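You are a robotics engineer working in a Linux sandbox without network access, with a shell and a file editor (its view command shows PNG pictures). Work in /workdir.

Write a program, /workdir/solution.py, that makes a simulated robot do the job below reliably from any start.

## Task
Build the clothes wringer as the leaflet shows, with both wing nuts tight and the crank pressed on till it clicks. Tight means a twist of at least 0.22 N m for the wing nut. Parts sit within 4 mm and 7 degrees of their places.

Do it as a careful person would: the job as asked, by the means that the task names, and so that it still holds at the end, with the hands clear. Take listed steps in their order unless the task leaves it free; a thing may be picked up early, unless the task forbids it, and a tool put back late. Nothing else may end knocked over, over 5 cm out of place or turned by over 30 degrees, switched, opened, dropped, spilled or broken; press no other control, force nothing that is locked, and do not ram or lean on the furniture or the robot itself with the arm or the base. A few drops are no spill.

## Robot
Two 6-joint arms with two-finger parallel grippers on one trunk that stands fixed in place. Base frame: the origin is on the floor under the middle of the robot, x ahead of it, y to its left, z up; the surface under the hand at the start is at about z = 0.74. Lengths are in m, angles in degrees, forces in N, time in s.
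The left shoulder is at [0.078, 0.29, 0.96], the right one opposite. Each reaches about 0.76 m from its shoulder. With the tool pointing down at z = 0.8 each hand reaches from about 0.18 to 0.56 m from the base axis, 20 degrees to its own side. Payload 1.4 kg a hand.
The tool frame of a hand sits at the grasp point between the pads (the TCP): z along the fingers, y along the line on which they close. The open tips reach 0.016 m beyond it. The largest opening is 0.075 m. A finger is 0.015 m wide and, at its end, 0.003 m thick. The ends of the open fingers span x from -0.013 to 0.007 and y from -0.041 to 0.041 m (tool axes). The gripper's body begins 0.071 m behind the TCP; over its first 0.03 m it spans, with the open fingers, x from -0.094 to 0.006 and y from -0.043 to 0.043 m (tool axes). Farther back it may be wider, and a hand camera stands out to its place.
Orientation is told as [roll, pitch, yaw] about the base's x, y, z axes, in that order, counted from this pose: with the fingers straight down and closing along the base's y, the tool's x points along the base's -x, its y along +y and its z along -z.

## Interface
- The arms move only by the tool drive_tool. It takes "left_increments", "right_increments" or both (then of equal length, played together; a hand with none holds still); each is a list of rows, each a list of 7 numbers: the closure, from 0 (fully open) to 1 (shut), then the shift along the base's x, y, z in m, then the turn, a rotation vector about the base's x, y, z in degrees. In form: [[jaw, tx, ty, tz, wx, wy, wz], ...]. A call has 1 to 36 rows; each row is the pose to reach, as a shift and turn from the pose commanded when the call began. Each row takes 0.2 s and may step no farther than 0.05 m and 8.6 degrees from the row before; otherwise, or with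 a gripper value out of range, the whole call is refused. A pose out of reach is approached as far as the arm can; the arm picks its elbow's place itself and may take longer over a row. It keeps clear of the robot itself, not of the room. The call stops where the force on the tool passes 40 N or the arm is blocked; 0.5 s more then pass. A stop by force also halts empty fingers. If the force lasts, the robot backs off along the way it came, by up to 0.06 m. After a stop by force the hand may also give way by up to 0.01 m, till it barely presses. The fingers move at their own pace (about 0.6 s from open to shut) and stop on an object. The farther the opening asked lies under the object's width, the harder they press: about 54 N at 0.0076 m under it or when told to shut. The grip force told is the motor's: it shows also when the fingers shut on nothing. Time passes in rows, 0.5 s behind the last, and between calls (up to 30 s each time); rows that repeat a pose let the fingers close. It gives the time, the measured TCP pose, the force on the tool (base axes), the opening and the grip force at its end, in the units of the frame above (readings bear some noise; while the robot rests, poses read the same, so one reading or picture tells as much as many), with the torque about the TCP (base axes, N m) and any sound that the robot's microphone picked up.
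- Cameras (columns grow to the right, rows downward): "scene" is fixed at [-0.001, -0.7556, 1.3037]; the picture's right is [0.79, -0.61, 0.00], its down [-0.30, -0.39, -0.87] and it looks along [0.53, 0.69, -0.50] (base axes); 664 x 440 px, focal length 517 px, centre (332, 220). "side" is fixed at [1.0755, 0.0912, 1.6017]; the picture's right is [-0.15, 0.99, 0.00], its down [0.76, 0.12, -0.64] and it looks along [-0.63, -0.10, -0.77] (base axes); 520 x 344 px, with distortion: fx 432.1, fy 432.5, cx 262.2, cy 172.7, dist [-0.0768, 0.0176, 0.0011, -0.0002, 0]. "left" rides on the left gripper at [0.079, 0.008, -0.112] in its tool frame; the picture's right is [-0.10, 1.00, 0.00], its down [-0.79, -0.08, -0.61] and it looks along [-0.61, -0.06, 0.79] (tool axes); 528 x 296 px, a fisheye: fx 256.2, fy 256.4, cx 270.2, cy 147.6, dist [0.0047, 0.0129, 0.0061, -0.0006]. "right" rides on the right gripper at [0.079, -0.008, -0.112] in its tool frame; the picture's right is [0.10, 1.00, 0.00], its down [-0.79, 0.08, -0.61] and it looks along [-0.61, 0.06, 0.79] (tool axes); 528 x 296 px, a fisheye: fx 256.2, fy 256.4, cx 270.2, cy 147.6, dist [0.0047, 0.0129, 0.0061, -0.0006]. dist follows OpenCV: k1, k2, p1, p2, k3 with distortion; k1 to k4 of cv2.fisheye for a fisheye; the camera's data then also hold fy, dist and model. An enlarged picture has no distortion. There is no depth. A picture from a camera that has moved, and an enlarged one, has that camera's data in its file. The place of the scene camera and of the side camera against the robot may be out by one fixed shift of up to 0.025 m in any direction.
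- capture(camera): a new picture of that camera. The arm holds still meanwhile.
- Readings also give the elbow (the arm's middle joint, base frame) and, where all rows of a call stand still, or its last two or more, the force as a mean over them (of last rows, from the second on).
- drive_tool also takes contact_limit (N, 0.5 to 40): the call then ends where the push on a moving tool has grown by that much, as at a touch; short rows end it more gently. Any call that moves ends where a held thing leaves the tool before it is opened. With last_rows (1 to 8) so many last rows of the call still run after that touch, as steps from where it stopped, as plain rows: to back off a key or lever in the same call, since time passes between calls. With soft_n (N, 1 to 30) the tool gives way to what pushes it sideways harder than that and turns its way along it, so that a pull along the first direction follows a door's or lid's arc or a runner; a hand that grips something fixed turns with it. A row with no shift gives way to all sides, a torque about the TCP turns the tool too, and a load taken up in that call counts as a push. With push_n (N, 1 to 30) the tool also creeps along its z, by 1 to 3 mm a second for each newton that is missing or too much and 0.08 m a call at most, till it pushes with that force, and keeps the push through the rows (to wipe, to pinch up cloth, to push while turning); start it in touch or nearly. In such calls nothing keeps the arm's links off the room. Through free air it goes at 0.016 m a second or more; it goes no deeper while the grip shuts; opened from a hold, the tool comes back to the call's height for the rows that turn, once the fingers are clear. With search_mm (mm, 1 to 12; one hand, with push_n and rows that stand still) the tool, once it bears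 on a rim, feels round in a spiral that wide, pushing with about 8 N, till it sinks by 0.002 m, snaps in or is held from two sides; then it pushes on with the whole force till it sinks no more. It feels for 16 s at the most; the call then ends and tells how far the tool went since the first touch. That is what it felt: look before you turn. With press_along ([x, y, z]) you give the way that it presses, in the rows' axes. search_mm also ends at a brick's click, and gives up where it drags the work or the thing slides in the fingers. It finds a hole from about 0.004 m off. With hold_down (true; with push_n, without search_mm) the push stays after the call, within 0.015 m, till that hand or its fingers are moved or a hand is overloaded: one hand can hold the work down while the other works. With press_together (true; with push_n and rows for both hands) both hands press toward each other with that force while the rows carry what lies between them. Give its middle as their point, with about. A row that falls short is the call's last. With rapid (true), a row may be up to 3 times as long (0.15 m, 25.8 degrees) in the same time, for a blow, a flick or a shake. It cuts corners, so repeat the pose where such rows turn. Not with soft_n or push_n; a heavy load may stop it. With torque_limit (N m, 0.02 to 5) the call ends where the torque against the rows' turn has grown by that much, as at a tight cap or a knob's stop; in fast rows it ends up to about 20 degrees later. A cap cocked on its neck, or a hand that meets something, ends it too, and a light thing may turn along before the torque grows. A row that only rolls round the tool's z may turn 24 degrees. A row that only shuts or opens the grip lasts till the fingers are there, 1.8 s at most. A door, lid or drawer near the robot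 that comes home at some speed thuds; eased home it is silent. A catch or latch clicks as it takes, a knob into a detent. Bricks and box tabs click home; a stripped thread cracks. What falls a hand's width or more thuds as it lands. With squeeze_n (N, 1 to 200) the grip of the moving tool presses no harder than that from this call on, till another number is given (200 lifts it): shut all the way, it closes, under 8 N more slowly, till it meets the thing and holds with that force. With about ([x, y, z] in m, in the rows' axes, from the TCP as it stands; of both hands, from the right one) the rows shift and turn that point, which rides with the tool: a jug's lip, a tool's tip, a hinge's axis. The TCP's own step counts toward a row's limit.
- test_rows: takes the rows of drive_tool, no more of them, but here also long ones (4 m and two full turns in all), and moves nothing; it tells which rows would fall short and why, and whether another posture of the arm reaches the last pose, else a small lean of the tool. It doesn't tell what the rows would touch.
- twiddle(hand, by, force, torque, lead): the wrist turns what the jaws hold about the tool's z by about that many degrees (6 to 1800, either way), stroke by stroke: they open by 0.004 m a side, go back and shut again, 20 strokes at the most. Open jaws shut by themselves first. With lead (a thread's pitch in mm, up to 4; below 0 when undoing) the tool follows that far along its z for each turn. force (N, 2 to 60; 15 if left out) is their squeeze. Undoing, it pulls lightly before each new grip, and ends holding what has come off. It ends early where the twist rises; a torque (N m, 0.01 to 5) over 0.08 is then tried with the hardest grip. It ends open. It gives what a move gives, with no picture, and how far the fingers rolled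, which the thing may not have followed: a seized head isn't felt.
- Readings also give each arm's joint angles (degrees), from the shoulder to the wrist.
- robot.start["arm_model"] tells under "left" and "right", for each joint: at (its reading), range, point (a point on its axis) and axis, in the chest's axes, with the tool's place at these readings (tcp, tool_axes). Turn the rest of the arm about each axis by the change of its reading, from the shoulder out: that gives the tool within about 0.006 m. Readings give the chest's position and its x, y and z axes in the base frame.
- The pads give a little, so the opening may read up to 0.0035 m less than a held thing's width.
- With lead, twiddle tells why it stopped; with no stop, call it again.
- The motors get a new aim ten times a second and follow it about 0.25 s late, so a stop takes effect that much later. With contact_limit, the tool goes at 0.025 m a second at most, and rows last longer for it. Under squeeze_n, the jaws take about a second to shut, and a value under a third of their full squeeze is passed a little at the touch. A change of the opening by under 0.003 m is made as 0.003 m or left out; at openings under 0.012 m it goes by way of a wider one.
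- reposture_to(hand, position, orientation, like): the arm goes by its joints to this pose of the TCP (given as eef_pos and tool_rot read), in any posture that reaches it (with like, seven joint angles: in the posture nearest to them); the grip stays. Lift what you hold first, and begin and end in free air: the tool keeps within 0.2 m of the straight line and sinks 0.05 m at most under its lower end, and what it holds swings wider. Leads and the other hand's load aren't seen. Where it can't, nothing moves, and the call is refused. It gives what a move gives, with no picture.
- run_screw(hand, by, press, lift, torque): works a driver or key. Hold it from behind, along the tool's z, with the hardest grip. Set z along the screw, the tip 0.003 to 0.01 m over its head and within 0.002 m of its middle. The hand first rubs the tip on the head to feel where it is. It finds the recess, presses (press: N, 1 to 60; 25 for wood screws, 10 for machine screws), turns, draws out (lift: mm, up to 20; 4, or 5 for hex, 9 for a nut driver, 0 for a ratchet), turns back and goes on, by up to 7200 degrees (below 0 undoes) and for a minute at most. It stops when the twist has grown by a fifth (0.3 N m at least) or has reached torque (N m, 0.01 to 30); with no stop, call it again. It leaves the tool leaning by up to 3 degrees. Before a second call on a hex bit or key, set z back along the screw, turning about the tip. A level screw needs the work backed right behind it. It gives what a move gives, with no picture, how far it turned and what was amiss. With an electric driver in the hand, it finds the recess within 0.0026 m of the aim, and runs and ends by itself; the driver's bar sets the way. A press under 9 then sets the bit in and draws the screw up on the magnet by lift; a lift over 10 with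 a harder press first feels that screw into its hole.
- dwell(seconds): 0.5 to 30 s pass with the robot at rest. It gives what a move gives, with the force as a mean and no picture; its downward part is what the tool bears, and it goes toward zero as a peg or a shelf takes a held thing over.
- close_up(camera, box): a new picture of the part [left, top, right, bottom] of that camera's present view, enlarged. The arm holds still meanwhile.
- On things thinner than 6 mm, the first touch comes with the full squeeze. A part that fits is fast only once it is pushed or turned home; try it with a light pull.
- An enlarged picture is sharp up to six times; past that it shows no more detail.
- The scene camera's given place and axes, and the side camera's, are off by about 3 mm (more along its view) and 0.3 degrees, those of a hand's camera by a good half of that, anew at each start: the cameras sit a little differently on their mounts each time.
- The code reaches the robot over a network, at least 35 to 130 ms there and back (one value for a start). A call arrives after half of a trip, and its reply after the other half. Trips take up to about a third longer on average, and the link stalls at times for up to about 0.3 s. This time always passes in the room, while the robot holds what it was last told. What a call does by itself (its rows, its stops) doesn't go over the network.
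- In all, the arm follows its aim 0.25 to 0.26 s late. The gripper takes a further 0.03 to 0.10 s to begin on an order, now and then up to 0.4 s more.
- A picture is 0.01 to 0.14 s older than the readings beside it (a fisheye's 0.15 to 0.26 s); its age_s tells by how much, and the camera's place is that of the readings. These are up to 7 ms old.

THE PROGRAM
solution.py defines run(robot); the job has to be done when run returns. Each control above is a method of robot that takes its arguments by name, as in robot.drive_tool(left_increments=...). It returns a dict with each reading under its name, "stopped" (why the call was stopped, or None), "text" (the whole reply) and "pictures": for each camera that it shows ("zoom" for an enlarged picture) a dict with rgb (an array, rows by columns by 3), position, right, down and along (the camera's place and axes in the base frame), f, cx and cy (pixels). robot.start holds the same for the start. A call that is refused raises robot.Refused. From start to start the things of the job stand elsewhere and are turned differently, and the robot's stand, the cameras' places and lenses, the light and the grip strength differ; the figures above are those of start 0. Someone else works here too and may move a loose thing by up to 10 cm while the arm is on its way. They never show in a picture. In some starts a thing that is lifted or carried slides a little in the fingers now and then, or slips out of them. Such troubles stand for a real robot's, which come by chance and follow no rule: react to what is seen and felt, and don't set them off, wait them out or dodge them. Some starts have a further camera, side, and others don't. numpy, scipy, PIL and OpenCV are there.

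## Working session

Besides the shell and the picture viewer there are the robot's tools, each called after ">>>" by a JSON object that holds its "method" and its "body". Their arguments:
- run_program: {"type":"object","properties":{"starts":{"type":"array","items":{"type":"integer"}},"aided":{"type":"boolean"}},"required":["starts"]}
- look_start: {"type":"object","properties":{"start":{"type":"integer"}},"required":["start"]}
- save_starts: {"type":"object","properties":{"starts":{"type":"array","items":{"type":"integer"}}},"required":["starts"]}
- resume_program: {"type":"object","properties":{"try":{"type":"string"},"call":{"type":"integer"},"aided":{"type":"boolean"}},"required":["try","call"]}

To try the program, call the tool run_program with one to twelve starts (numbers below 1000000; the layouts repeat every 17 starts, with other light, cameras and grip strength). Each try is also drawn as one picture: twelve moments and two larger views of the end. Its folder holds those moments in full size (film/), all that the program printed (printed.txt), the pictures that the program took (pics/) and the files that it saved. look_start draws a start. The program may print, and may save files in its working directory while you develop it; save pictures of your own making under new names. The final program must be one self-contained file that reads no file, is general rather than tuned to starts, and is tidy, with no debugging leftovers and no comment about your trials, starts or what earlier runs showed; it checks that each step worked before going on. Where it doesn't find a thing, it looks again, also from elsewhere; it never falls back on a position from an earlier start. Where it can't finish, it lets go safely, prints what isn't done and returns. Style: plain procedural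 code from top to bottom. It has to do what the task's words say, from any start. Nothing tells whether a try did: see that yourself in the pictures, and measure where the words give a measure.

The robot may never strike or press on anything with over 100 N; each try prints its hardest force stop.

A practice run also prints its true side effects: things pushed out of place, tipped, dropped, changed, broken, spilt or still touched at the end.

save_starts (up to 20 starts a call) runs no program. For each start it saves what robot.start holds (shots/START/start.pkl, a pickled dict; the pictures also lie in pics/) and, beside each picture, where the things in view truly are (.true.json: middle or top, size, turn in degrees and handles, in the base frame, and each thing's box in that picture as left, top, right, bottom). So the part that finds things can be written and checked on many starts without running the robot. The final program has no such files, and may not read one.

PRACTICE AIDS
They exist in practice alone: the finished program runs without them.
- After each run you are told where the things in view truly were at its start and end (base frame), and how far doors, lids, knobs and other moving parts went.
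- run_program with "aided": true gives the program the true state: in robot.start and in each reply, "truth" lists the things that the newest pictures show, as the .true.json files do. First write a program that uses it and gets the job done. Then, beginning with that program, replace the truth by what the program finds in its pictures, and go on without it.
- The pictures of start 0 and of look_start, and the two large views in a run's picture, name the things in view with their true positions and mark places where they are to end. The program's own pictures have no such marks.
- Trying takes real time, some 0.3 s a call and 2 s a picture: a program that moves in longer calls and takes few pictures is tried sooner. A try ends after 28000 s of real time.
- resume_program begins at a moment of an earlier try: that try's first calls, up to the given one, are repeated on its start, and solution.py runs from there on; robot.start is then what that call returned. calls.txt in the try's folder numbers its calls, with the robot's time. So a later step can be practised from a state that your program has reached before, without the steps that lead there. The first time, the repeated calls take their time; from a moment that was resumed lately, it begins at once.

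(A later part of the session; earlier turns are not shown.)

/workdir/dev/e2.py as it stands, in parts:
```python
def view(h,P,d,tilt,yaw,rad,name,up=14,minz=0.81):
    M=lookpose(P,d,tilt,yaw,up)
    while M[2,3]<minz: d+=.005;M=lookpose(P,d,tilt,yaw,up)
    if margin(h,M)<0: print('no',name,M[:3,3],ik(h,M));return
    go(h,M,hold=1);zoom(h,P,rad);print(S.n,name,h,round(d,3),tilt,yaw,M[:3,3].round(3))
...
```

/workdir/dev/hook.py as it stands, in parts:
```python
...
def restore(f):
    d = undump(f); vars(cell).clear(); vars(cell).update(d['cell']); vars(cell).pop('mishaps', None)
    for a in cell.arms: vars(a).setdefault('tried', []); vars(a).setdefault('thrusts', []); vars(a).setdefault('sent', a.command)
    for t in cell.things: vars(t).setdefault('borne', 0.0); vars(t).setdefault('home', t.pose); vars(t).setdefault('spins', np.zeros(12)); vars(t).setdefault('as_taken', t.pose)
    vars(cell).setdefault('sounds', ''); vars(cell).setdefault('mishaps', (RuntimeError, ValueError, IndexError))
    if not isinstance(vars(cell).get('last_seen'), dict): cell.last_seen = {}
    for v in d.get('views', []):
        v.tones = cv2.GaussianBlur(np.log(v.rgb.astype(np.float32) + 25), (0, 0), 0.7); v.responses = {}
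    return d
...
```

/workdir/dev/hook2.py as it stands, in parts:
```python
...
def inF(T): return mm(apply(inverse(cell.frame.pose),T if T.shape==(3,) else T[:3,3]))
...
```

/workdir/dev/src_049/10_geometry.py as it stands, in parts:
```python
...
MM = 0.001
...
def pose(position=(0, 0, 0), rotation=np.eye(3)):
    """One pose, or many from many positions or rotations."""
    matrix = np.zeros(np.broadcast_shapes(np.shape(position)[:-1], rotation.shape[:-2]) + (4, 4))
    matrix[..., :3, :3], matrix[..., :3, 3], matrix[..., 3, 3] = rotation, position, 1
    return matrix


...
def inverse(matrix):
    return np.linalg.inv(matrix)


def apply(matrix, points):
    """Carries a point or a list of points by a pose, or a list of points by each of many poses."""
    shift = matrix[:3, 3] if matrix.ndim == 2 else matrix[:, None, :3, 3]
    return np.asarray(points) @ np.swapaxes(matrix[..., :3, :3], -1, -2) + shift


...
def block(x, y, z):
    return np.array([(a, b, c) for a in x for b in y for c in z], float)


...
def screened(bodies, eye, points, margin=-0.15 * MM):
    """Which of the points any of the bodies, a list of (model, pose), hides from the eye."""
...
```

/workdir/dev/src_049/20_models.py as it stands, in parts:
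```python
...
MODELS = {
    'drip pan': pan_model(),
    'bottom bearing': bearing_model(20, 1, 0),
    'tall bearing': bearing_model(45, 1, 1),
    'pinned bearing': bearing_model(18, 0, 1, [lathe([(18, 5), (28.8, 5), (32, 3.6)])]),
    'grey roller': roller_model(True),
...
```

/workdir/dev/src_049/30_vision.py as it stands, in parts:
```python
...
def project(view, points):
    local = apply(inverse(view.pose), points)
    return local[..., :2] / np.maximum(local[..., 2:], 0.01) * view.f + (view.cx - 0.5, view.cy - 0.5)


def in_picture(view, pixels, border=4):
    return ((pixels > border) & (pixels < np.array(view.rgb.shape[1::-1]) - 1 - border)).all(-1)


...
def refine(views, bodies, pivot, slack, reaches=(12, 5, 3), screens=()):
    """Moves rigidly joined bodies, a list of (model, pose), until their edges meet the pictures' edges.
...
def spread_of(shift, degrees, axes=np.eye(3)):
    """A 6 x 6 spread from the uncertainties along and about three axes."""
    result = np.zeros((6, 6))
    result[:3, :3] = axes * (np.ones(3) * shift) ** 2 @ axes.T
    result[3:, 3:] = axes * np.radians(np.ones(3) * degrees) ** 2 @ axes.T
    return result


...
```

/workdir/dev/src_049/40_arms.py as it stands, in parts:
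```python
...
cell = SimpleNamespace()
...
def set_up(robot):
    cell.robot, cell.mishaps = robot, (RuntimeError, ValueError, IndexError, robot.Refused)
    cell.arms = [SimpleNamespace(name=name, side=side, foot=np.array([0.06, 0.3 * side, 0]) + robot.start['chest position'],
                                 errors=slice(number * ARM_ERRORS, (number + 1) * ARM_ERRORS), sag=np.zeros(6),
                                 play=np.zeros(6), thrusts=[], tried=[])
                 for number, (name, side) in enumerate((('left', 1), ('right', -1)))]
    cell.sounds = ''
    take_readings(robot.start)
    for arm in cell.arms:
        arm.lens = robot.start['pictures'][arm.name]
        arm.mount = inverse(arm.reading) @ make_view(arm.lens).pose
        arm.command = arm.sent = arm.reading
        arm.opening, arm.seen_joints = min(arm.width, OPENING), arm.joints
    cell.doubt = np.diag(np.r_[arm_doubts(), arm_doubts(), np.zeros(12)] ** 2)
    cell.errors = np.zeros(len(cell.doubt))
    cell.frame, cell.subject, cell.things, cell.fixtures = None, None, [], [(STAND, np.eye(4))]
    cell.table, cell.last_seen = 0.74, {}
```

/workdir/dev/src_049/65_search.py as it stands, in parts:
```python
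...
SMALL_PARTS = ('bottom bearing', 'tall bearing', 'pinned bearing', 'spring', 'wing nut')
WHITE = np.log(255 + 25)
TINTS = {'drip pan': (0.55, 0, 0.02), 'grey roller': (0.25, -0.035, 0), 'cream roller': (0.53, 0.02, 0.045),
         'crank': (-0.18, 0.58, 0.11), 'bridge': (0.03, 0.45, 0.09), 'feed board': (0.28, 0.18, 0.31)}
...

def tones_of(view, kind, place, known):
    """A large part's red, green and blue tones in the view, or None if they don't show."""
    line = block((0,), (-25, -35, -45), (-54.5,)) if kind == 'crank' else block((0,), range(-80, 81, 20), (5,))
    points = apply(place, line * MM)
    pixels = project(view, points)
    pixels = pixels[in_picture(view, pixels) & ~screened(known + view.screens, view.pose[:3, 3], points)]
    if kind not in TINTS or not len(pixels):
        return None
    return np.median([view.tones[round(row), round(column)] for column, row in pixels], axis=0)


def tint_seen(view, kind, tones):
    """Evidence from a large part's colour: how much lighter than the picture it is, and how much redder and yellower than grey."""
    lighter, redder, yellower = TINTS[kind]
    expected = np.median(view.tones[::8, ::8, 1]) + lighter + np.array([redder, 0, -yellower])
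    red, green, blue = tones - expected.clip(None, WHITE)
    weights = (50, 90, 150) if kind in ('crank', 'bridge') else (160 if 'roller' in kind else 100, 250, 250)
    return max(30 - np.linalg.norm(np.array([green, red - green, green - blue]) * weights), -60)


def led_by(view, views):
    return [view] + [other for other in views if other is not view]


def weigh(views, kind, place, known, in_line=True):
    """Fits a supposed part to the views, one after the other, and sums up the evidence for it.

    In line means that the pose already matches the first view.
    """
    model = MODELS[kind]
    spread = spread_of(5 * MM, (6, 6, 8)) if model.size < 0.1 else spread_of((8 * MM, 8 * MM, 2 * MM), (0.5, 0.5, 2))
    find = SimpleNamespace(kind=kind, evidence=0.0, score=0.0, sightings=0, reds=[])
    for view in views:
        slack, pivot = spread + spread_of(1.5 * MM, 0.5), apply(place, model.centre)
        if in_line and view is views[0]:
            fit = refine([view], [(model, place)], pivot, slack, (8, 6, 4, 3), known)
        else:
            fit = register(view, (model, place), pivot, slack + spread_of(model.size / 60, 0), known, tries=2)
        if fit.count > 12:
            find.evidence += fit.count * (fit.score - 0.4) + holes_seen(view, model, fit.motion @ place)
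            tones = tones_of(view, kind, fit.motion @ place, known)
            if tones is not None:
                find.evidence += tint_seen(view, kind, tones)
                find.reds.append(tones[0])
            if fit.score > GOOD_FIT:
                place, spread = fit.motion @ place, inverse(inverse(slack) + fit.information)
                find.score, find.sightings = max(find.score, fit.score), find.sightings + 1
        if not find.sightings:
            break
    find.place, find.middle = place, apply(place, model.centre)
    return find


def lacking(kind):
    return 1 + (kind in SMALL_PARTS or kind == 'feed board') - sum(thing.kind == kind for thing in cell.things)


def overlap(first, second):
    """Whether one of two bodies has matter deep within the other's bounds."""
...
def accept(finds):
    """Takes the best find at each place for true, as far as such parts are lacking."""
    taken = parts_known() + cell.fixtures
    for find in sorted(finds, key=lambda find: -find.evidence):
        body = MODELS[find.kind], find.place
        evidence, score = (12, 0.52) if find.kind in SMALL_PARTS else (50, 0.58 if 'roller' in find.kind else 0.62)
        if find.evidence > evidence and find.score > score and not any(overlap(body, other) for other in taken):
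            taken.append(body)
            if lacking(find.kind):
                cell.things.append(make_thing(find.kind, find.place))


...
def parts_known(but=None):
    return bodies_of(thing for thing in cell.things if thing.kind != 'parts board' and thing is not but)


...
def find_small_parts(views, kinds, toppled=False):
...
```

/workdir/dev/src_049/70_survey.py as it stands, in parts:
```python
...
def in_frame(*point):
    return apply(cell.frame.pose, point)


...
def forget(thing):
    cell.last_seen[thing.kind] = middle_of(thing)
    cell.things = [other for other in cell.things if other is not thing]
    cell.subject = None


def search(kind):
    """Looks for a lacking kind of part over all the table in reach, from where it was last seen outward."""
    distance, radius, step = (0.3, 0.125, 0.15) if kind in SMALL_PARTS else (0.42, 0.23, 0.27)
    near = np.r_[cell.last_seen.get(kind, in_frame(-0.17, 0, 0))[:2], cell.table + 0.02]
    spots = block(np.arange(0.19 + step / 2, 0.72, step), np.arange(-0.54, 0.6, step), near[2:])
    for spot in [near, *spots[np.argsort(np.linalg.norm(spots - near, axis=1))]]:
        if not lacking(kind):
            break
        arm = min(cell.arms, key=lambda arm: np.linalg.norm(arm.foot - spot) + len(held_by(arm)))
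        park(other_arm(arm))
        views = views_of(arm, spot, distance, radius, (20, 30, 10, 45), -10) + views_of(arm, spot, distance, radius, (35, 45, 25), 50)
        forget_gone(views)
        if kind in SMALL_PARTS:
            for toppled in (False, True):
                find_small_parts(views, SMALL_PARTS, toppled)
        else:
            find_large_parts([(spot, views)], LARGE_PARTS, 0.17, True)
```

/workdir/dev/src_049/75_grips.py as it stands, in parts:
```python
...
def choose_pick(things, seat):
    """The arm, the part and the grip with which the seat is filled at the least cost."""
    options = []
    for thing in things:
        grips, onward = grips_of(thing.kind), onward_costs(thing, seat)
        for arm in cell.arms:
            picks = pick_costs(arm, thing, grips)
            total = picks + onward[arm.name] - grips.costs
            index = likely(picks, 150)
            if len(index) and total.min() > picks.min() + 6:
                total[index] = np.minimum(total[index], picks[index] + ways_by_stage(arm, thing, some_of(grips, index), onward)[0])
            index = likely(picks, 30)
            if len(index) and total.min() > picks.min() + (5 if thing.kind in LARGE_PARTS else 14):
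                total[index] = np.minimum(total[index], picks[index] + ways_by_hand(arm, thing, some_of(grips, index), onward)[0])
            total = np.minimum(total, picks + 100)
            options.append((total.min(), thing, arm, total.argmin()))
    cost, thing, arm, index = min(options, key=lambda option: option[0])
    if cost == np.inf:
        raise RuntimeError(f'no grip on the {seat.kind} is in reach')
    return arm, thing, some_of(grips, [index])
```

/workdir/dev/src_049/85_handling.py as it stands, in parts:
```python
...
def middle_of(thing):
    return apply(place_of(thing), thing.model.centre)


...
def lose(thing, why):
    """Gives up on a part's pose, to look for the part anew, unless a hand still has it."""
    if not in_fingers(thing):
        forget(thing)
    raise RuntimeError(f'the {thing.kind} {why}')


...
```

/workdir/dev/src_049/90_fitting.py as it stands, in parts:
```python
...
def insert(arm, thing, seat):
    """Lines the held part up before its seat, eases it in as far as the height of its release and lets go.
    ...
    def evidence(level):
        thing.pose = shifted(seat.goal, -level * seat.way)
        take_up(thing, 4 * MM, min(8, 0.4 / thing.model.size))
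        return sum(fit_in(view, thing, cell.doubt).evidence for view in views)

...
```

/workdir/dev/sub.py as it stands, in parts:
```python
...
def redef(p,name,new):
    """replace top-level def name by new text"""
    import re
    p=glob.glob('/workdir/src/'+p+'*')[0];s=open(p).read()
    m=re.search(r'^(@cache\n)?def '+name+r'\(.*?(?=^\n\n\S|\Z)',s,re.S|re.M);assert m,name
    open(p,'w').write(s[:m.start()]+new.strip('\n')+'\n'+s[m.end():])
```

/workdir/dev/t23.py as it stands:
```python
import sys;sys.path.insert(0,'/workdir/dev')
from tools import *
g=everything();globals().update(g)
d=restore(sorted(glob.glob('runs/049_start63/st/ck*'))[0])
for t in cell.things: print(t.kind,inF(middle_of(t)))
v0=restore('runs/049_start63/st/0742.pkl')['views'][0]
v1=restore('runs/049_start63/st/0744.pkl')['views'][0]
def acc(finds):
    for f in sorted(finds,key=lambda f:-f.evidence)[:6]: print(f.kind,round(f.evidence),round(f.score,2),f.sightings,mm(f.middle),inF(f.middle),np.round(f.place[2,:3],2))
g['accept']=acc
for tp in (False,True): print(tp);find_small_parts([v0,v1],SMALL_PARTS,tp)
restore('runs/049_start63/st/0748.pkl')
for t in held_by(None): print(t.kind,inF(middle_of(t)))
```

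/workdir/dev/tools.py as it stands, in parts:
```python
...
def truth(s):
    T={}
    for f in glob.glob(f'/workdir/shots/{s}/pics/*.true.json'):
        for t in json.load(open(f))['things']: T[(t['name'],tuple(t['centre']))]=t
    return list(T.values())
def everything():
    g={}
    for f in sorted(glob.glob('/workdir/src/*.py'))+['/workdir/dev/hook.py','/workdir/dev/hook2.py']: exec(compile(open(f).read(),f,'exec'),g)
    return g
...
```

>>> {"method": "save_starts", "body": {"starts": [63,94,61,66,69,70,72,76,81,82,84,90]}}

```text
shots/63: start.pkl, pics/000_scene.true.json, pics/000_right.true.json, pics/000_left.true.json, pics/000_side.true.json
shots/94: start.pkl, pics/000_scene.true.json, pics/000_right.true.json, pics/000_left.true.json, pics/000_side.true.json
shots/61: start.pkl, pics/000_scene.true.json, pics/000_right.true.json, pics/000_left.true.json, pics/000_side.true.json
shots/66: start.pkl, pics/000_scene.true.json, pics/000_right.true.json, pics/000_left.true.json, pics/000_side.true.json
shots/69: start.pkl, pics/000_scene.true.json, pics/000_right.true.json, pics/000_left.true.json, pics/000_side.true.json
shots/70: start.pkl, pics/000_scene.true.json, pics/000_right.true.json, pics/000_left.true.json, pics/000_side.true.json
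shots/72: start.pkl, pics/000_scene.true.json, pics/000_right.true.json, pics/000_left.true.json, pics/000_side.true.json
shots/76: start.pkl, pics/000_scene.true.json, pics/000_right.true.json, pics/000_left.true.json, pics/000_side.true.json
shots/81: start.pkl, pics/000_scene.true.json, pics/000_right.true.json, pics/000_left.true.json, pics/000_side.true.json
shots/82: start.pkl, pics/000_scene.true.json, pics/000_right.true.json, pics/000_left.true.json, pics/000_side.true.json
shots/84: start.pkl, pics/000_scene.true.json, pics/000_right.true.json, pics/000_left.true.json, pics/000_side.true.json
shots/90: start.pkl, pics/000_scene.true.json, pics/000_right.true.json, pics/000_left.true.json, pics/000_side.true.json
```

```bash
cd /workdir && rm -rf runs/050_*/pics; cat > dev/t24.py <<'EOF'
import sys;sys.path.insert(0,'/workdir/dev')
from tools import *
g=everything();globals().update(g)
acc0=g['accept']
for s in sys.argv[1:]:
    d=restore(sorted(glob.glob(f'runs/050_start{s}/st/small*'))[0]);views=d['views']
    T=[(t['name'].replace('coil ',''),np.array(t['centre'])) for t in truth(s)]
    fr=[c for n,c in T if 'frame' in n][0]*(1,1,0)+.74*Z
    def rate(kind,mid):
        p=apply(inverse(cell.frame.pose),mid);return min((np.linalg.norm((c-fr-p)[:2]) for n,c in T if n==kind),default=1)*1e3
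    F=[]
    def acc(finds): F.extend(finds);acc0(finds)
    g['accept']=acc;n0=len(cell.things);t0=time.time()
    find_small_parts(views,SMALL_PARTS)
    out=[]
    for t in cell.things[n0:]:
        f=[f for f in F if f.place is t.pose][0];e=rate(t.kind,f.middle)
        out.append(f"{t.kind[:4]}:{f.evidence:.0f}/{f.score:.2f}/{f.sightings}"+('' if e<9 else f'!{inF(f.middle)}'))
    print(s,f'{time.time()-t0:.0f}s',' '.join(out),'LACK',[k for k in SMALL_PARTS if lacking(k)])
    mids=[middle_of(t) for t in cell.things[n0:]]
    rest=sorted([f for f in F if min(np.linalg.norm(f.middle-m) for m in mids)>.022 and f.evidence>3],key=lambda f:-f.evidence)[:3]
    print('    others',' '.join(f"{f.kind[:4]}:{f.evidence:.0f}/{f.score:.2f}/{f.sightings}{inF(f.middle)}{'TRUE' if rate(f.kind,f.middle)<9 else ''}" for f in rest))
EOF
export OMP_NUM_THREADS=1 OPENBLAS_NUM_THREADS=1; python3 dev/t24.py 63 94 61 66 69 70 > /tmp/a.txt & python3 dev/t24.py 72 76 81 82 84 90 > /tmp/b.txt; wait; cat /tmp/a.txt /tmp/b.txt | sed -E 's/ +/ /g'
```

```text
63 41s bott:104/0.69/4 bott:98/0.68/4 pinn:89/0.70/3 pinn:86/0.70/3 tall:84/0.76/2 tall:65/0.69/2 spri:57/0.55/3 spri:45/0.66/2 wing:19/0.59/2![-221. -152.2 18.1] wing:19/0.65/2 LACK []
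 others spri:23/0.51/3[-70.2 20.2 14.4] spri:20/0.49/4[-78.9 13.8 27.4] tall:19/0.50/1[-175.6 203.6 36.6]
94 42s pinn:92/0.71/3 pinn:78/0.74/3 tall:58/0.67/2 spri:58/0.56/3 spri:55/0.56/3 tall:55/0.68/2 wing:16/0.68/1 wing:15/0.65/1![-219.1 -121.3 15.2] LACK ['bottom bearing']
 others tall:48/0.56/4[-226.2 3.5 10. ] bott:46/0.67/3[-225.3 4.8 18.6]TRUE tall:25/0.56/1[-159.7 204. 31.8]
61 48s bott:116/0.74/3 pinn:96/0.72/4 tall:88/0.72/2 bott:88/0.67/4 pinn:85/0.70/3 tall:57/0.79/2 spri:50/0.61/3 spri:49/0.58/3 wing:42/0.69/3 wing:22/0.70/2![-215.9 -132.6 15.7] LACK []
 others wing:11/0.54/3[-211.7 -30.9 11.8] wing:10/0.55/2[-229.4 101.1 10.9] bott:4/0.44/1[-222.1 198.5 20.1]
66 35s bott:108/0.74/4 bott:83/0.69/4 pinn:82/0.73/3 pinn:80/0.65/3 tall:79/0.92/3 tall:77/0.69/2 spri:71/0.60/3 wing:31/0.70/3 wing:29/0.65/2![-202.3 -110.2 18.5] spri:23/0.58/3 LACK []
 others bott:10/0.50/1[-120.1 -173.2 17.2] bott:10/0.50/1[-120.2 -173. 17.3] bott:7/0.46/2[-151.3 -181.5 25.5]
69 39s bott:121/0.73/4 pinn:99/0.71/3 tall:90/0.77/2 pinn:85/0.71/3 bott:65/0.62/3 tall:58/0.75/1 spri:58/0.59/3 spri:57/0.57/4 wing:40/0.70/2![-201. -110.5 17.4] wing:22/0.62/2 LACK []
 others tall:23/0.54/1[-174.6 203.2 34.8] tall:9/0.48/1[-223.2 -199.8 28.7] wing:8/0.75/1[-174.6 220.5 13.9]
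70 44s bott:101/0.73/3 tall:101/0.80/3 bott:83/0.70/3 pinn:83/0.68/3 pinn:71/0.72/3 spri:69/0.59/4 tall:54/0.73/1 spri:49/0.56/3 wing:36/0.62/3 wing:18/0.66/2![-219.4 -135.9 17.1] LACK []
 others tall:17/0.50/1[-177.9 198.4 36.5] tall:14/0.49/1[-180.5 203.3 36.1] wing:11/0.50/2[-236.6 -8. 13.1]
72 40s bott:117/0.74/3 bott:94/0.69/3 spri:83/0.61/3 pinn:81/0.70/3 tall:77/0.77/2 tall:59/0.73/2 spri:57/0.56/4 pinn:48/0.65/3 wing:32/0.63/3 wing:15/0.64/1![-196.2 -148.3 13.7] LACK []
 others tall:23/0.53/1[-154.4 -151.4 31.8] tall:10/0.48/1[-225.1 -197.2 27.2] bott:5/0.44/1[-221.6 -198. 16.7]
76 37s pinn:120/0.73/3 bott:86/0.70/4 tall:82/0.71/2 spri:67/0.58/3 bott:62/0.66/4 pinn:48/0.62/3 spri:42/0.67/3 tall:37/0.77/2 wing:36/0.70/3![-203.5 -110.6 15.7] wing:29/0.66/2 LACK []
 others spri:24/0.53/2[-75.6 -35.2 19.1] tall:9/0.51/1[-156.5 -153.2 33. ] tall:7/0.45/1[-223.2 -200.8 28.8]
81 40s tall:109/0.72/3 bott:96/0.68/4 pinn:88/0.72/3 pinn:80/0.69/3 bott:76/0.67/3 spri:70/0.62/4 tall:60/0.63/2 spri:51/0.55/3 wing:15/0.63/1 wing:14/0.62/1![-196.3 -147.8 13.2] LACK []
 others bott:11/0.49/1[-222.5 -199.1 16.8] tall:11/0.49/1[-225.3 -198.4 29. ]
82 41s bott:110/0.69/4 bott:103/0.71/4 pinn:98/0.75/3 pinn:85/0.69/3 tall:80/0.71/2 spri:66/0.64/3 spri:60/0.60/3 tall:57/0.75/1 wing:28/0.64/3![-201.8 -108.9 19.5] wing:14/0.61/2 LACK []
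 others bott:10/0.50/1[-214.8 179. 16.7] tall:9/0.50/1[-150. 174.9 29.8] bott:8/0.48/1[-134.8 175.2 18.6]
84 45s bott:141/0.77/4 tall:119/0.74/3 bott:108/0.72/4 pinn:88/0.69/3 spri:85/0.60/3 pinn:82/0.74/3 tall:79/0.75/2 wing:49/0.69/3 spri:41/0.58/3 wing:20/0.71/1![-239.8 159.7 12.7] LACK []
 others bott:11/0.63/2[-116.6 115. 13.9]
90 33s bott:120/0.75/3 bott:110/0.75/4 tall:106/0.75/3 pinn:97/0.70/3 pinn:86/0.74/3 tall:81/0.72/2 spri:72/0.57/4 spri:41/0.57/3 wing:25/0.64/2![-189.1 -133.4 14.6] wing:19/0.65/2 LACK []
 others spri:27/0.53/4[-74.8 -24.8 19.1] spri:14/0.54/4[-75.5 -19.6 20.1] bott:7/0.52/1[ -91.1 -145.2 20.4]
```

```bash
cd /workdir && sed -n '/^def nut_model/,/^$/p;/^def make_model/,/^    return Simple/p' src/20_models.py src/10_geometry.py | head -60; cat > dev/t25.py <<'EOF'
import sys;sys.path.insert(0,'/workdir/dev')
from tools import *
g=everything();globals().update(g)
R=[]
def go(tag,views,toppled):
    F=[];g['accept']=F.extend
    cell.things=[t for t in cell.things if t.kind!='wing nut']
    find_small_parts(views,['wing nut'],toppled)
    F.sort(key=lambda f:-f.evidence);K=[]
    for f in F:
        if f.evidence>2 and all(np.linalg.norm(f.middle-k.middle)>.012 for k in K): K.append(f)
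    known=parts_known()
    for f in K[:6]:
        cs=[];ns=[]
        for v in views:
            m=MODELS['wing nut'];pts=apply(f.place,np.array([(x,0,z) for x,z in ((-14,16),(-12,12),(-10,8),(14,16),(12,12),(10,8),(5,5),(-5,5),(0,5))])*MM)
            px=project(v,pts);ok=in_picture(v,px)&~screened(known+v.screens,v.pose[:3,3],pts)
            fit=refine([v],[(m,f.place)],f.middle,spread_of(2*MM,1),(4,3),known);ns.append(int(fit.count))
            if ok.sum()>4: cs.append(np.median([v.tones[round(r),round(c)] for c,r in px[ok]],axis=0))
        print(tag,f'{f.evidence:.0f}/{f.score:.2f}/{f.sightings}',np.round(apply(inverse(cell.frame.pose),f.middle)*1e3).astype(int),ns,[f'{c[0]-c[1]:.2f},{c[1]-c[2]:.2f}' for c in cs],flush=True)
for s in sys.argv[1:]:
    if s=='x':
        v0=restore('runs/049_start63/st/0742.pkl')['views'][0];v1=restore('runs/049_start63/st/0744.pkl')['views'][0];go('x',[v0,v1],False)
    else:
        d=restore(sorted(glob.glob(f'runs/050_start{s}/st/small*'))[0]);go(s,d['views'],False)
EOF
export OMP_NUM_THREADS=1 OPENBLAS_NUM_THREADS=1; python3 dev/t25.py x 63 94 61 66 69 70 > /tmp/a.txt & python3 dev/t25.py 72 76 81 82 84 90 > /tmp/b.txt; wait; cat /tmp/a.txt /tmp/b.txt | sed -E "s/ +/ /g; s/'//g"
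```

```text
def nut_model():
    """Origin under the hub, the axis along z, the wings along x."""
    wing = [(6.4, 2.3), (17.5, 9.2), (17.8, 12), (17.7, 19), (15.5, 20.9), (11.2, 20.5), (5.9, 9.8)]
    shapes = [prism([(way * x, z) for x, z in wing], -2, 2, axis=1) for way in (1, -1)]
    return make_model(shapes + [lathe([(0, 7.8), (11, 7.8)], sides=24)], 0.7, [lathe([(-0.05, 3.3), (11.05, 3.3)], sides=16)])

def make_model(shapes, spacing=1.5, marks=(), above=-np.inf):
    """A union of convex shapes with points sampled on their edges above a height. Marks add edges but no matter."""
    hulls = [ConvexHull(shape * MM) for shape in list(shapes) + list(marks)]
    solids = [np.unique(np.round(np.vstack([hull.equations, np.c_[np.eye(3), -hull.max_bound], np.c_[-np.eye(3), hull.min_bound]]), 6), axis=0)
              for hull in hulls[:len(shapes)]]
    rows = []
    for index, hull in enumerate(hulls):
        samples = []
        for face, neighbours in enumerate(hull.neighbors):
            for corner, other in enumerate(neighbours):
                first, second = hull.equations[face, :3], hull.equations[other, :3]
                if other < face or first @ second > 0.9995:
                    continue
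                a, b = hull.points[np.delete(hull.simplices[face], corner)]
                length = np.linalg.norm(b - a)
                count = max(1, round(length / (spacing * MM)))
                for share in (np.arange(count) + 0.5) / count:
                    samples.append([*(a + share * (b - a)), *(b - a) / length, *first, *second, length / count])
        samples = np.array(samples)
        points, first, second = samples[:, :3], samples[:, 6:9], samples[:, 9:12]
        sharp = (first * second).sum(1) < 0.85
        covered = np.zeros((3, len(points)), bool)
        for probe, way in enumerate((first + second, first - second, second - first)):
            for planes in solids[:index] + solids[index + 1:] if index < len(solids) else ():
                covered[probe] |= depth_in(planes, points + 0.3 * MM * unit(way)) < 0
        keep = np.where(sharp, covered.sum(0) % 2 == 0, ~covered[0])
        rows.append(np.column_stack([samples, sharp, (points[:, 2] > above * MM) | (index >= len(solids))])[keep])
    rows = np.vstack(rows)
    corners = [hull.points[hull.vertices] for hull in hulls[:len(shapes)]]
    middles = np.array([(c.min(0) + c.max(0)) / 2 for c in corners])
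    everything = np.vstack(corners)
    outline = np.vstack([everything, rows[:, :3]])
    outline = outline[np.unique(np.round(outline / (2 * spacing * MM)), axis=0, return_index=True)[1]]
    rows = rows[rows[:, 14] > 0]
    return SimpleNamespace(
x 18/0.83/2 [-335 -38 14] [25, 10] []
x 14/0.73/2 [-335 44 19] [28, 24] [0.19,0.26]
x 12/0.69/2 [-336 14 17] [27, 19] [0.07,0.10, 0.19,0.26]
x 6/0.56/1 [-177 130 15] [35, 7] [0.25,0.82]
x 3/0.60/1 [-40 90 11] [11, 0] []
63 25/0.61/3 [-216 5 17] [33, 63, 16, 53] [0.24,0.37, 0.25,0.33, 0.43,0.41]
63 19/0.59/2 [-221 -152 18] [0, 32, 69, 0] [0.25,0.61, 0.28,0.96]
63 19/0.65/2 [-174 132 12] [52, 31, 0, 21] [0.09,0.43, 0.27,0.78]
63 6/0.57/1 [-140 -156 16] [0, 41, 48, 0] [0.45,0.56, 0.23,0.37]
63 4/0.51/1 [-154 197 14] [37, 0, 0, 0] [0.14,0.23]
63 4/0.51/1 [-114 130 14] [51, 0, 0, 44] [0.47,0.57, 0.43,0.47]
94 16/0.68/1 [-200 149 13] [56, 0, 0, 9] [0.05,0.44]
94 15/0.65/1 [-219 -121 15] [0, 6, 60, 0] [0.16,0.77]
94 12/0.54/2 [-217 -72 17] [0, 44, 57, 72] [0.19,0.24, 0.13,0.28, 0.18,0.32]
94 10/0.91/1 [-184 221 13] [20, 0, 0, 0] []
94 7/0.61/1 [-174 211 14] [31, 0, 0, 0] [0.20,0.24]
94 4/0.49/1 [-238 38 13] [13, 47, 0, 56] [-0.04,0.06, -0.04,0.04]
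61 42/0.69/3 [-192 114 18] [65, 67, 0, 50] [0.49,0.68, 0.45,0.69, 0.42,0.81]
61 22/0.70/2 [-216 -133 16] [0, 41, 51, 0] [0.36,0.86, 0.26,0.80]
61 14/0.49/3 [-230 58 11] [51, 66, 0, 48] [0.44,0.51, 0.37,0.48, 0.36,0.48]
61 11/0.54/3 [-212 -31 12] [3, 53, 35, 65] [0.30,0.40, 0.26,0.26, 0.21,0.30]
61 11/0.52/3 [-218 -96 23] [0, 54, 51, 24] [0.21,0.27, 0.12,0.33]
61 10/0.55/2 [-229 101 11] [54, 18, 0, 5] [0.07,0.10]
66 31/0.70/3 [-202 113 17] [66, 25, 0, 53] [0.42,0.56, 0.38,0.73]
66 29/0.65/2 [-202 -110 19] [0, 7, 67, 71] [0.03,0.18, 0.28,0.85]
66 6/0.56/1 [-139 -156 16] [0, 45, 49, 0] [0.42,0.57, 0.20,0.34]
66 5/0.51/1 [-146 161 13] [38, 0, 0, 10] [0.33,0.36]
66 4/0.48/2 [-146 -191 11] [0, 13, 41, 0] [0.41,0.46, 0.11,0.21]
66 4/0.48/1 [-160 -177 15] [0, 0, 47, 0] [-0.04,0.06]
69 40/0.70/2 [-201 -110 17] [0, 6, 67, 75] [0.18,0.79, 0.43,0.76]
69 22/0.62/2 [-233 105 11] [62, 0, 0, 52] [0.30,0.85, 0.19,0.83]
69 10/0.58/2 [-237 0 10] [32, 49, 0, 63] [0.02,0.08, 0.00,0.10, -0.02,0.06]
69 8/0.75/1 [-175 220 14] [24, 0, 0, 0] []
69 6/0.51/1 [-135 154 13] [58, 0, 0, 0] [0.17,0.26]
69 5/0.48/1 [-225 -195 14] [0, 10, 67, 0] [-0.01,0.09]
70 36/0.62/3 [-186 104 16] [57, 71, 0, 49] [0.27,0.90, -0.00,0.27, 0.23,0.83]
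70 18/0.66/2 [-219 -136 17] [0, 30, 57, 0] [0.22,0.80, 0.15,0.71]
70 11/0.50/2 [-237 -8 13] [0, 59, 1, 59] [0.01,0.09, 0.00,0.10]
70 8/0.55/1 [-135 -156 14] [0, 0, 51, 0] [0.14,0.25]
70 6/0.51/2 [-148 200 19] [31, 0, 0, 26] [0.17,0.29, 0.22,0.34]
70 5/0.56/1 [-175 211 14] [33, 0, 0, 28] [0.20,0.43, 0.20,0.35]
72 32/0.63/3 [-202 115 15] [64, 23, 0, 53] [0.47,0.81, 0.45,0.89]
72 15/0.64/1 [-196 -148 14] [0, 0, 61, 0] [0.15,0.68]
72 10/0.54/2 [-235 -38 9] [0, 61, 54, 47] [0.36,0.41, 0.30,0.34, 0.35,0.48]
72 7/0.55/1 [-138 156 13] [46, 0, 0, 9] [0.19,0.21]
72 7/0.54/1 [-142 142 15] [49, 0, 0, 13] [0.34,0.30]
72 6/0.50/2 [-249 -35 12] [0, 62, 53, 38] [0.08,0.31, 0.11,0.05, 0.27,0.34]
76 36/0.70/3 [-203 -111 16] [0, 54, 68, 43] [0.21,0.94, 0.15,0.28, 0.34,0.72]
76 29/0.66/2 [-236 110 9] [60, 3, 0, 56] [0.27,0.85, 0.31,0.85]
76 9/0.59/1 [-141 -156 15] [0, 0, 48, 0] [0.21,0.30]
76 7/0.60/2 [-253 39 14] [54, 43, 0, 63] [-0.06,0.16, 0.25,0.13, 0.38,0.39]
76 6/0.53/1 [-175 131 13] [49, 13, 0, 49] [0.23,0.27, 0.42,0.56]
76 5/0.60/2 [-236 85 8] [43, 22, 0, 51] [-0.06,0.06, -0.03,0.03]
81 15/0.63/1 [-192 130 14] [64, 0, 0, 0] [0.19,0.81]
81 14/0.62/1 [-196 -148 13] [0, 7, 61, 0] [0.05,0.23]
81 8/0.58/2 [-218 -99 12] [0, 47, 51, 17] [0.37,0.45, 0.24,0.02]
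81 6/0.53/1 [-255 84 14] [54, 0, 0, 44] [0.25,0.34, 0.24,0.35]
81 5/0.55/1 [-135 154 15] [52, 0, 0, 47] [0.14,0.19, 0.40,0.49]
82 28/0.64/3 [-202 -109 20] [0, 54, 67, 12] [0.47,0.88, 0.41,0.82]
82 14/0.61/2 [-181 146 14] [60, 0, 0, 44] [0.31,0.89, 0.21,0.81]
82 14/0.53/2 [-216 44 9] [47, 57, 19, 53] [0.20,0.32, 0.24,0.41, 0.15,0.29]
82 10/0.51/3 [-217 -11 21] [7, 60, 46, 53] [0.23,0.25, 0.10,0.19, 0.16,0.31]
82 9/0.58/1 [-139 -156 14] [0, 0, 52, 0] [0.19,0.28]
82 6/0.50/2 [-234 72 13] [64, 48, 0, 46] [0.06,0.08, 0.01,0.05, -0.04,0.03]
84 49/0.69/3 [-202 110 18] [67, 74, 0, 55] [0.28,0.82, 0.33,0.67, 0.40,0.79]
84 20/0.71/1 [-240 160 13] [64, 0, 0, 0] [0.28,0.86]
84 11/0.56/3 [-257 5 8] [13, 56, 24, 61] [-0.06,0.19, -0.04,0.10]
84 10/0.51/3 [-245 10 13] [24, 63, 26, 66] [0.36,0.28, 0.23,0.38]
84 4/0.48/2 [-218 -114 19] [0, 54, 58, 35] [0.23,0.46, 0.34,0.42]
84 3/0.50/1 [-137 142 14] [44, 0, 0, 40] [0.39,0.27, 0.44,0.56]
90 25/0.64/2 [-189 -133 15] [0, 47, 59, 0] [0.22,0.81, 0.22,0.83]
90 19/0.65/2 [-207 139 16] [64, 0, 0, 18] [0.09,0.54, 0.24,0.79]
90 6/0.52/2 [-238 -81 10] [0, 16, 43, 33] [-0.08,0.28, -0.05,0.08]
90 3/0.49/1 [-140 140 14] [55, 0, 0, 44] [0.36,0.34, 0.34,0.38]
90 3/0.52/1 [-136 155 14] [51, 0, 0, 47] [0.16,0.25, 0.39,0.52]
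90 2/0.50/1 [-238 44 12] [50, 53, 0, 60] [0.34,0.24, 0.34,0.29, 0.27,0.41]
```

```bash
cd /workdir && cat > /tmp/e4.py <<'EOF'
import sys; sys.path.insert(0,'/workdir/dev'); from sub import *
redef('65','tones_of','''def tones_of(view, kind, place, known):
    """The red, green and blue tones that the view shows at some points of a part."""
    if kind in SMALL_PARTS:
        points = np.array([(corner + corners.mean(0)) / 2 for corners in MODELS[kind].pieces for corner in corners[::len(corners) // 6]])
    else:
        points = (block((0,), (-25, -35, -45), (-54.5,)) if kind == 'crank' else block((0,), range(-80, 81, 20), (5,))) * MM
    points = apply(place, points)
    pixels = project(view, points)
    pixels = pixels[in_picture(view, pixels) & ~screened(known + view.screens, view.pose[:3, 3], points)]
    return view.tones[tuple(np.round(pixels[:, ::-1]).astype(int).T)]
''')
redef('65','tint_seen','''def tint_seen(view, kind, tones):
    """Evidence from a part's colour. The nuts are yellower than the wood around them, the bearings redder.

    Of a large part it is known how much lighter than the picture it is, and how much redder and yellower than grey.
    """
    if kind == 'wing nut':
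        return 50 * (np.clip(np.quantile(tones @ (-0.8, 1.8, -1), 0.7), 0.1, 0.6) - 0.35)
    if 'bearing' in kind:
        return 80 * (np.clip(np.median(tones @ (1, -1, 0)), 0.1, 0.35) - 0.3)
    if kind not in TINTS:
        return 0.0
    lighter, redder, yellower = TINTS[kind]
    expected = np.median(view.tones[::8, ::8, 1]) + lighter + np.array([redder, 0, -yellower])
    red, green, blue = np.median(tones, axis=0) - expected.clip(None, WHITE)
    weights = (50, 90, 150) if kind in ('crank', 'bridge') else (160 if 'roller' in kind else 100, 250, 250)
    return max(30 - np.linalg.norm(np.array([green, red - green, green - blue]) * weights), -60)
''')
sub('65',("""            if tones is not None:
                find.evidence += tint_seen(view, kind, tones)
                find.reds.append(tones[0])
""","""            if len(tones) > 8 * (kind in SMALL_PARTS):
                find.evidence += tint_seen(view, kind, tones)
                find.reds.append(np.median(tones[:, 0]))
"""),
("""        if find.evidence > evidence and find.score > score and not any(overlap(body, other) for other in taken):
""","""        evidence += 15 * max(0, sum(np.linalg.norm(find.middle - middle) < 0.02 for middle in cell.lost[find.kind]) - 1)
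        real = find.kind not in SMALL_PARTS or find.reds and apply(find.place, body[0].corners)[:, 2].min() > cell.table - 8 * MM
        if find.evidence > evidence and find.score > score and real and not any(overlap(body, other) for other in taken):
"""),
('''    """Takes the best find at each place for true, as far as such parts are lacking."""''',
'''    """Takes the best find at each place for true, as far as such parts are lacking. Places that have misled need more evidence."""'''))
sub('70',("    cell.last_seen[thing.kind] = middle_of(thing)\n","    cell.lost[thing.kind].append(middle_of(thing))\n"),
("np.r_[cell.last_seen.get(kind, in_frame(-0.17, 0, 0))[:2], cell.table + 0.02]","np.r_[[in_frame(-0.17, 0, 0), *cell.lost[kind]][-1][:2], cell.table + 0.02]"))
sub('40',("cell.table, cell.last_seen = 0.74, {}","cell.table, cell.lost = 0.74, {kind: [] for kind in MODELS}"))
sub('75',("""    if cost == np.inf:
        raise RuntimeError(f'no grip on the {seat.kind} is in reach')
""","""    if cost == np.inf:
        lose(thing, 'is out of reach where it seems to lie')
"""))
import re
p='/workdir/dev/hook.py';s=open(p).read()
s=s.replace("    if not isinstance(vars(cell).get('last_seen'), dict): cell.last_seen = {}","    vars(cell).setdefault('lost', {k: [] for k in MODELS})");open(p,'w').write(s)
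EOF
python3 /tmp/e4.py; grep -n "def in_picture" -A4 src/30_vision.py; export OMP_NUM_THREADS=1 OPENBLAS_NUM_THREADS=1; python3 dev/t24.py 63 94 61 66 69 70 > /tmp/a.txt & python3 dev/t24.py 72 76 81 82 84 90 > /tmp/b.txt; wait; cat /tmp/a.txt /tmp/b.txt | sed -E 's/ +/ /g'; python3 dev/t23.py | tail -22
```

```text
21:def in_picture(view, pixels, border=4):
22-    return ((pixels > border) & (pixels < np.array(view.rgb.shape[1::-1]) - 1 - border)).all(-1)
23-
24-
25-def visible_edges(view, model, place, screens=(), most=500, anywhere=False):
63 39s bott:115/0.69/4 tall:92/0.76/2 bott:91/0.68/4 pinn:85/0.70/3 pinn:78/0.70/3 tall:73/0.69/2 wing:42/0.59/2![-221. -152.2 18.1] wing:29/0.65/2 LACK ['spring']
 others spri:57/0.55/3[-189.3 -56. 22. ]TRUE spri:56/0.55/3[-189.2 -55.8 22.8]TRUE spri:56/0.55/3[-188.5 -55.7 21. ]TRUE
94 40s pinn:81/0.71/3 pinn:79/0.74/3 tall:66/0.67/2 tall:63/0.68/2 bott:45/0.67/3 wing:27/0.65/1![-219.1 -121.3 15.2] wing:26/0.69/1 LACK ['bottom bearing', 'spring']
 others spri:58/0.56/3[-211.8 -74.5 25. ]TRUE spri:56/0.55/3[-211.6 -74.6 24.5]TRUE spri:55/0.56/3[-251.2 52.7 10.6]TRUE
61 42s bott:128/0.74/3 bott:101/0.67/4 pinn:99/0.72/4 tall:96/0.72/2 pinn:73/0.70/3 wing:71/0.69/3 tall:59/0.79/2 wing:46/0.70/2![-215.9 -132.6 15.7] LACK ['spring']
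 others spri:50/0.61/3[-214.5 -82.1 23.3]TRUE spri:49/0.58/3[-102.4 -53.3 23.8]TRUE spri:49/0.61/3[-214.2 -81.8 22.9]TRUE
66 31s bott:95/0.74/4 tall:87/0.92/3 tall:84/0.69/2 bott:78/0.69/4 pinn:77/0.73/3 pinn:69/0.65/3 wing:56/0.70/3 wing:52/0.65/2![-202.3 -110.2 18.5] LACK ['spring']
 others spri:71/0.60/3[-243.6 -25.4 16.7]TRUE spri:71/0.59/3[-243.8 -26.1 18.2]TRUE spri:68/0.57/3[-243.7 -25.5 15.8]TRUE
69 35s pinn:104/0.71/3 bott:100/0.73/4 tall:98/0.77/2 pinn:77/0.71/3 wing:65/0.70/2![-201. -110.5 17.4] bott:53/0.62/3 tall:53/0.75/1 wing:47/0.62/2 LACK ['spring']
 others spri:58/0.59/3[-250. 16.9 11.1]TRUE spri:57/0.57/4[-176.3 38.7 24.1]TRUE spri:56/0.56/4[-176.4 38.7 24. ]TRUE
70 38s tall:113/0.80/3 bott:108/0.73/3 pinn:75/0.72/3 bott:73/0.70/3 pinn:70/0.68/3 wing:63/0.62/3 tall:48/0.73/1 wing:43/0.66/2![-219.4 -135.9 17.1] LACK ['spring']
 others spri:69/0.59/4[-178.6 -33.9 23.3]TRUE spri:66/0.58/4[-178.9 -32.5 22.3]TRUE spri:66/0.59/4[-179.4 -33. 23.9]TRUE
72 39s bott:117/0.74/3 tall:85/0.77/2 bott:81/0.69/3 pinn:77/0.70/3 tall:66/0.73/2 wing:59/0.63/3 pinn:40/0.65/3 wing:26/0.64/1![-196.2 -148.3 13.7] LACK ['spring']
 others spri:83/0.61/3[-239.5 40.6 18.7]TRUE spri:82/0.61/3[-241.7 35.9 16.6]TRUE spri:80/0.60/3[-241.6 36. 16.5]TRUE
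76 35s pinn:118/0.73/3 tall:84/0.71/2 bott:73/0.70/4 wing:70/0.70/3![-203.5 -110.6 15.7] bott:57/0.66/4 wing:54/0.66/2 tall:45/0.77/2 pinn:36/0.62/3 LACK ['spring']
 others spri:67/0.58/3[-219.6 -56.2 23.6]TRUE spri:64/0.56/3[-219.8 -56.4 23.4]TRUE spri:61/0.56/3[-218.7 -55.3 21.2]TRUE
81 36s tall:115/0.72/3 bott:85/0.68/4 pinn:76/0.72/3 pinn:72/0.69/3 bott:65/0.67/3 tall:64/0.63/2 wing:27/0.63/1 wing:12/0.62/1![-196.3 -147.8 13.2] LACK ['spring']
 others spri:70/0.62/4[-179. 33.3 21.4]TRUE spri:69/0.63/4[-178.6 33.8 20.6]TRUE spri:65/0.60/4[-179.6 32.2 23.9]TRUE
82 35s bott:100/0.71/4 bott:92/0.69/4 tall:88/0.71/2 pinn:83/0.69/3 pinn:83/0.75/3 tall:58/0.75/1 wing:51/0.64/3![-201.8 -108.9 19.5] wing:39/0.61/2 LACK ['spring']
 others spri:66/0.64/3[-236.3 74.4 21.3]TRUE spri:65/0.64/3[-235.9 77. 22. ]TRUE spri:63/0.64/3[-236.1 76. 22.9]TRUE
84 40s tall:118/0.74/3 bott:111/0.77/4 bott:87/0.72/4 tall:84/0.75/2 wing:83/0.69/3 pinn:73/0.69/3 pinn:66/0.74/3 wing:32/0.71/1![-239.8 159.7 12.7] LACK ['spring']
 others spri:85/0.60/3[-239.1 49.6 21.2]TRUE spri:84/0.60/3[-240. 47.3 18.6]TRUE spri:82/0.60/3[-239.9 47.6 18.5]TRUE
90 30s bott:121/0.75/3 tall:116/0.75/3 pinn:89/0.74/3 bott:87/0.75/4 tall:80/0.72/2 pinn:80/0.70/3 wing:50/0.64/2![-189.1 -133.4 14.6] wing:37/0.65/2 LACK ['spring']
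 others spri:72/0.57/4[-155.3 4. 23.5]TRUE spri:68/0.56/4[-155.4 3.9 22.6]TRUE spri:63/0.56/4[-155.1 4.3 23.2]TRUE
wing nut [-221.7 -151.9   17.6]
wing nut [-216.2    2.6   10.8]
False
wing nut 18 0.56 1 [329.6  82.3 755.7] [-176.6  129.8   15.5] [-0.33  0.94 -0.02]
wing nut 18 0.83 2 [165.  -80.1 754.6] [-335.4  -38.3   14.4] [0.34 0.94 0.02]
wing nut 17 0.88 2 [165.  -80.3 752.8] [-335.4  -38.5   12.6] [-0.32  0.95  0.02]
wing nut 12 0.69 2 [166.6 -27.5 757.7] [-335.7   14.3   17.4] [-0.33  0.94  0.02]
wing nut 10 0.0 0 [324.5  80.  753.9] [-181.6  127.3   13.7] [-0.33  0.95  0.  ]
wing nut 9 0.0 0 [323.   81.5 753.9] [-183.2  128.7   13.7] [-0.33  0.95  0.  ]
True
wing nut 18 0.83 2 [165.  -80.1 754.6] [-335.4  -38.3   14.4] [0.34 0.94 0.02]
wing nut 17 0.88 2 [165.  -80.3 752.8] [-335.4  -38.5   12.6] [-0.32  0.95  0.02]
wing nut 12 0.69 2 [166.6 -27.5 757.7] [-335.7   14.3   17.4] [-0.33  0.94  0.02]
wing nut 10 0.46 1 [326.2  79.8 751.6] [-179.9  127.2   11.4] [ 0.    0.84 -0.54]
wing nut 9 0.0 0 [323.   81.5 753.9] [-183.2  128.7   13.7] [-0.33  0.95  0.  ]
wing nut 5 0.5 1 [325.1  80.1 752.5] [-181.   127.4   12.2] [-0.02  0.85 -0.53]
frame [  0.    0.  103.4]
parts board [-164.5    4.2    3.8]
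crank [-177.1 -238.8   21.1]
feed board [-64.7 376.4  26.8]
feed board [ -57.4 -430.6   22.1]
wing nut [-335.4  -38.    13.2]
```

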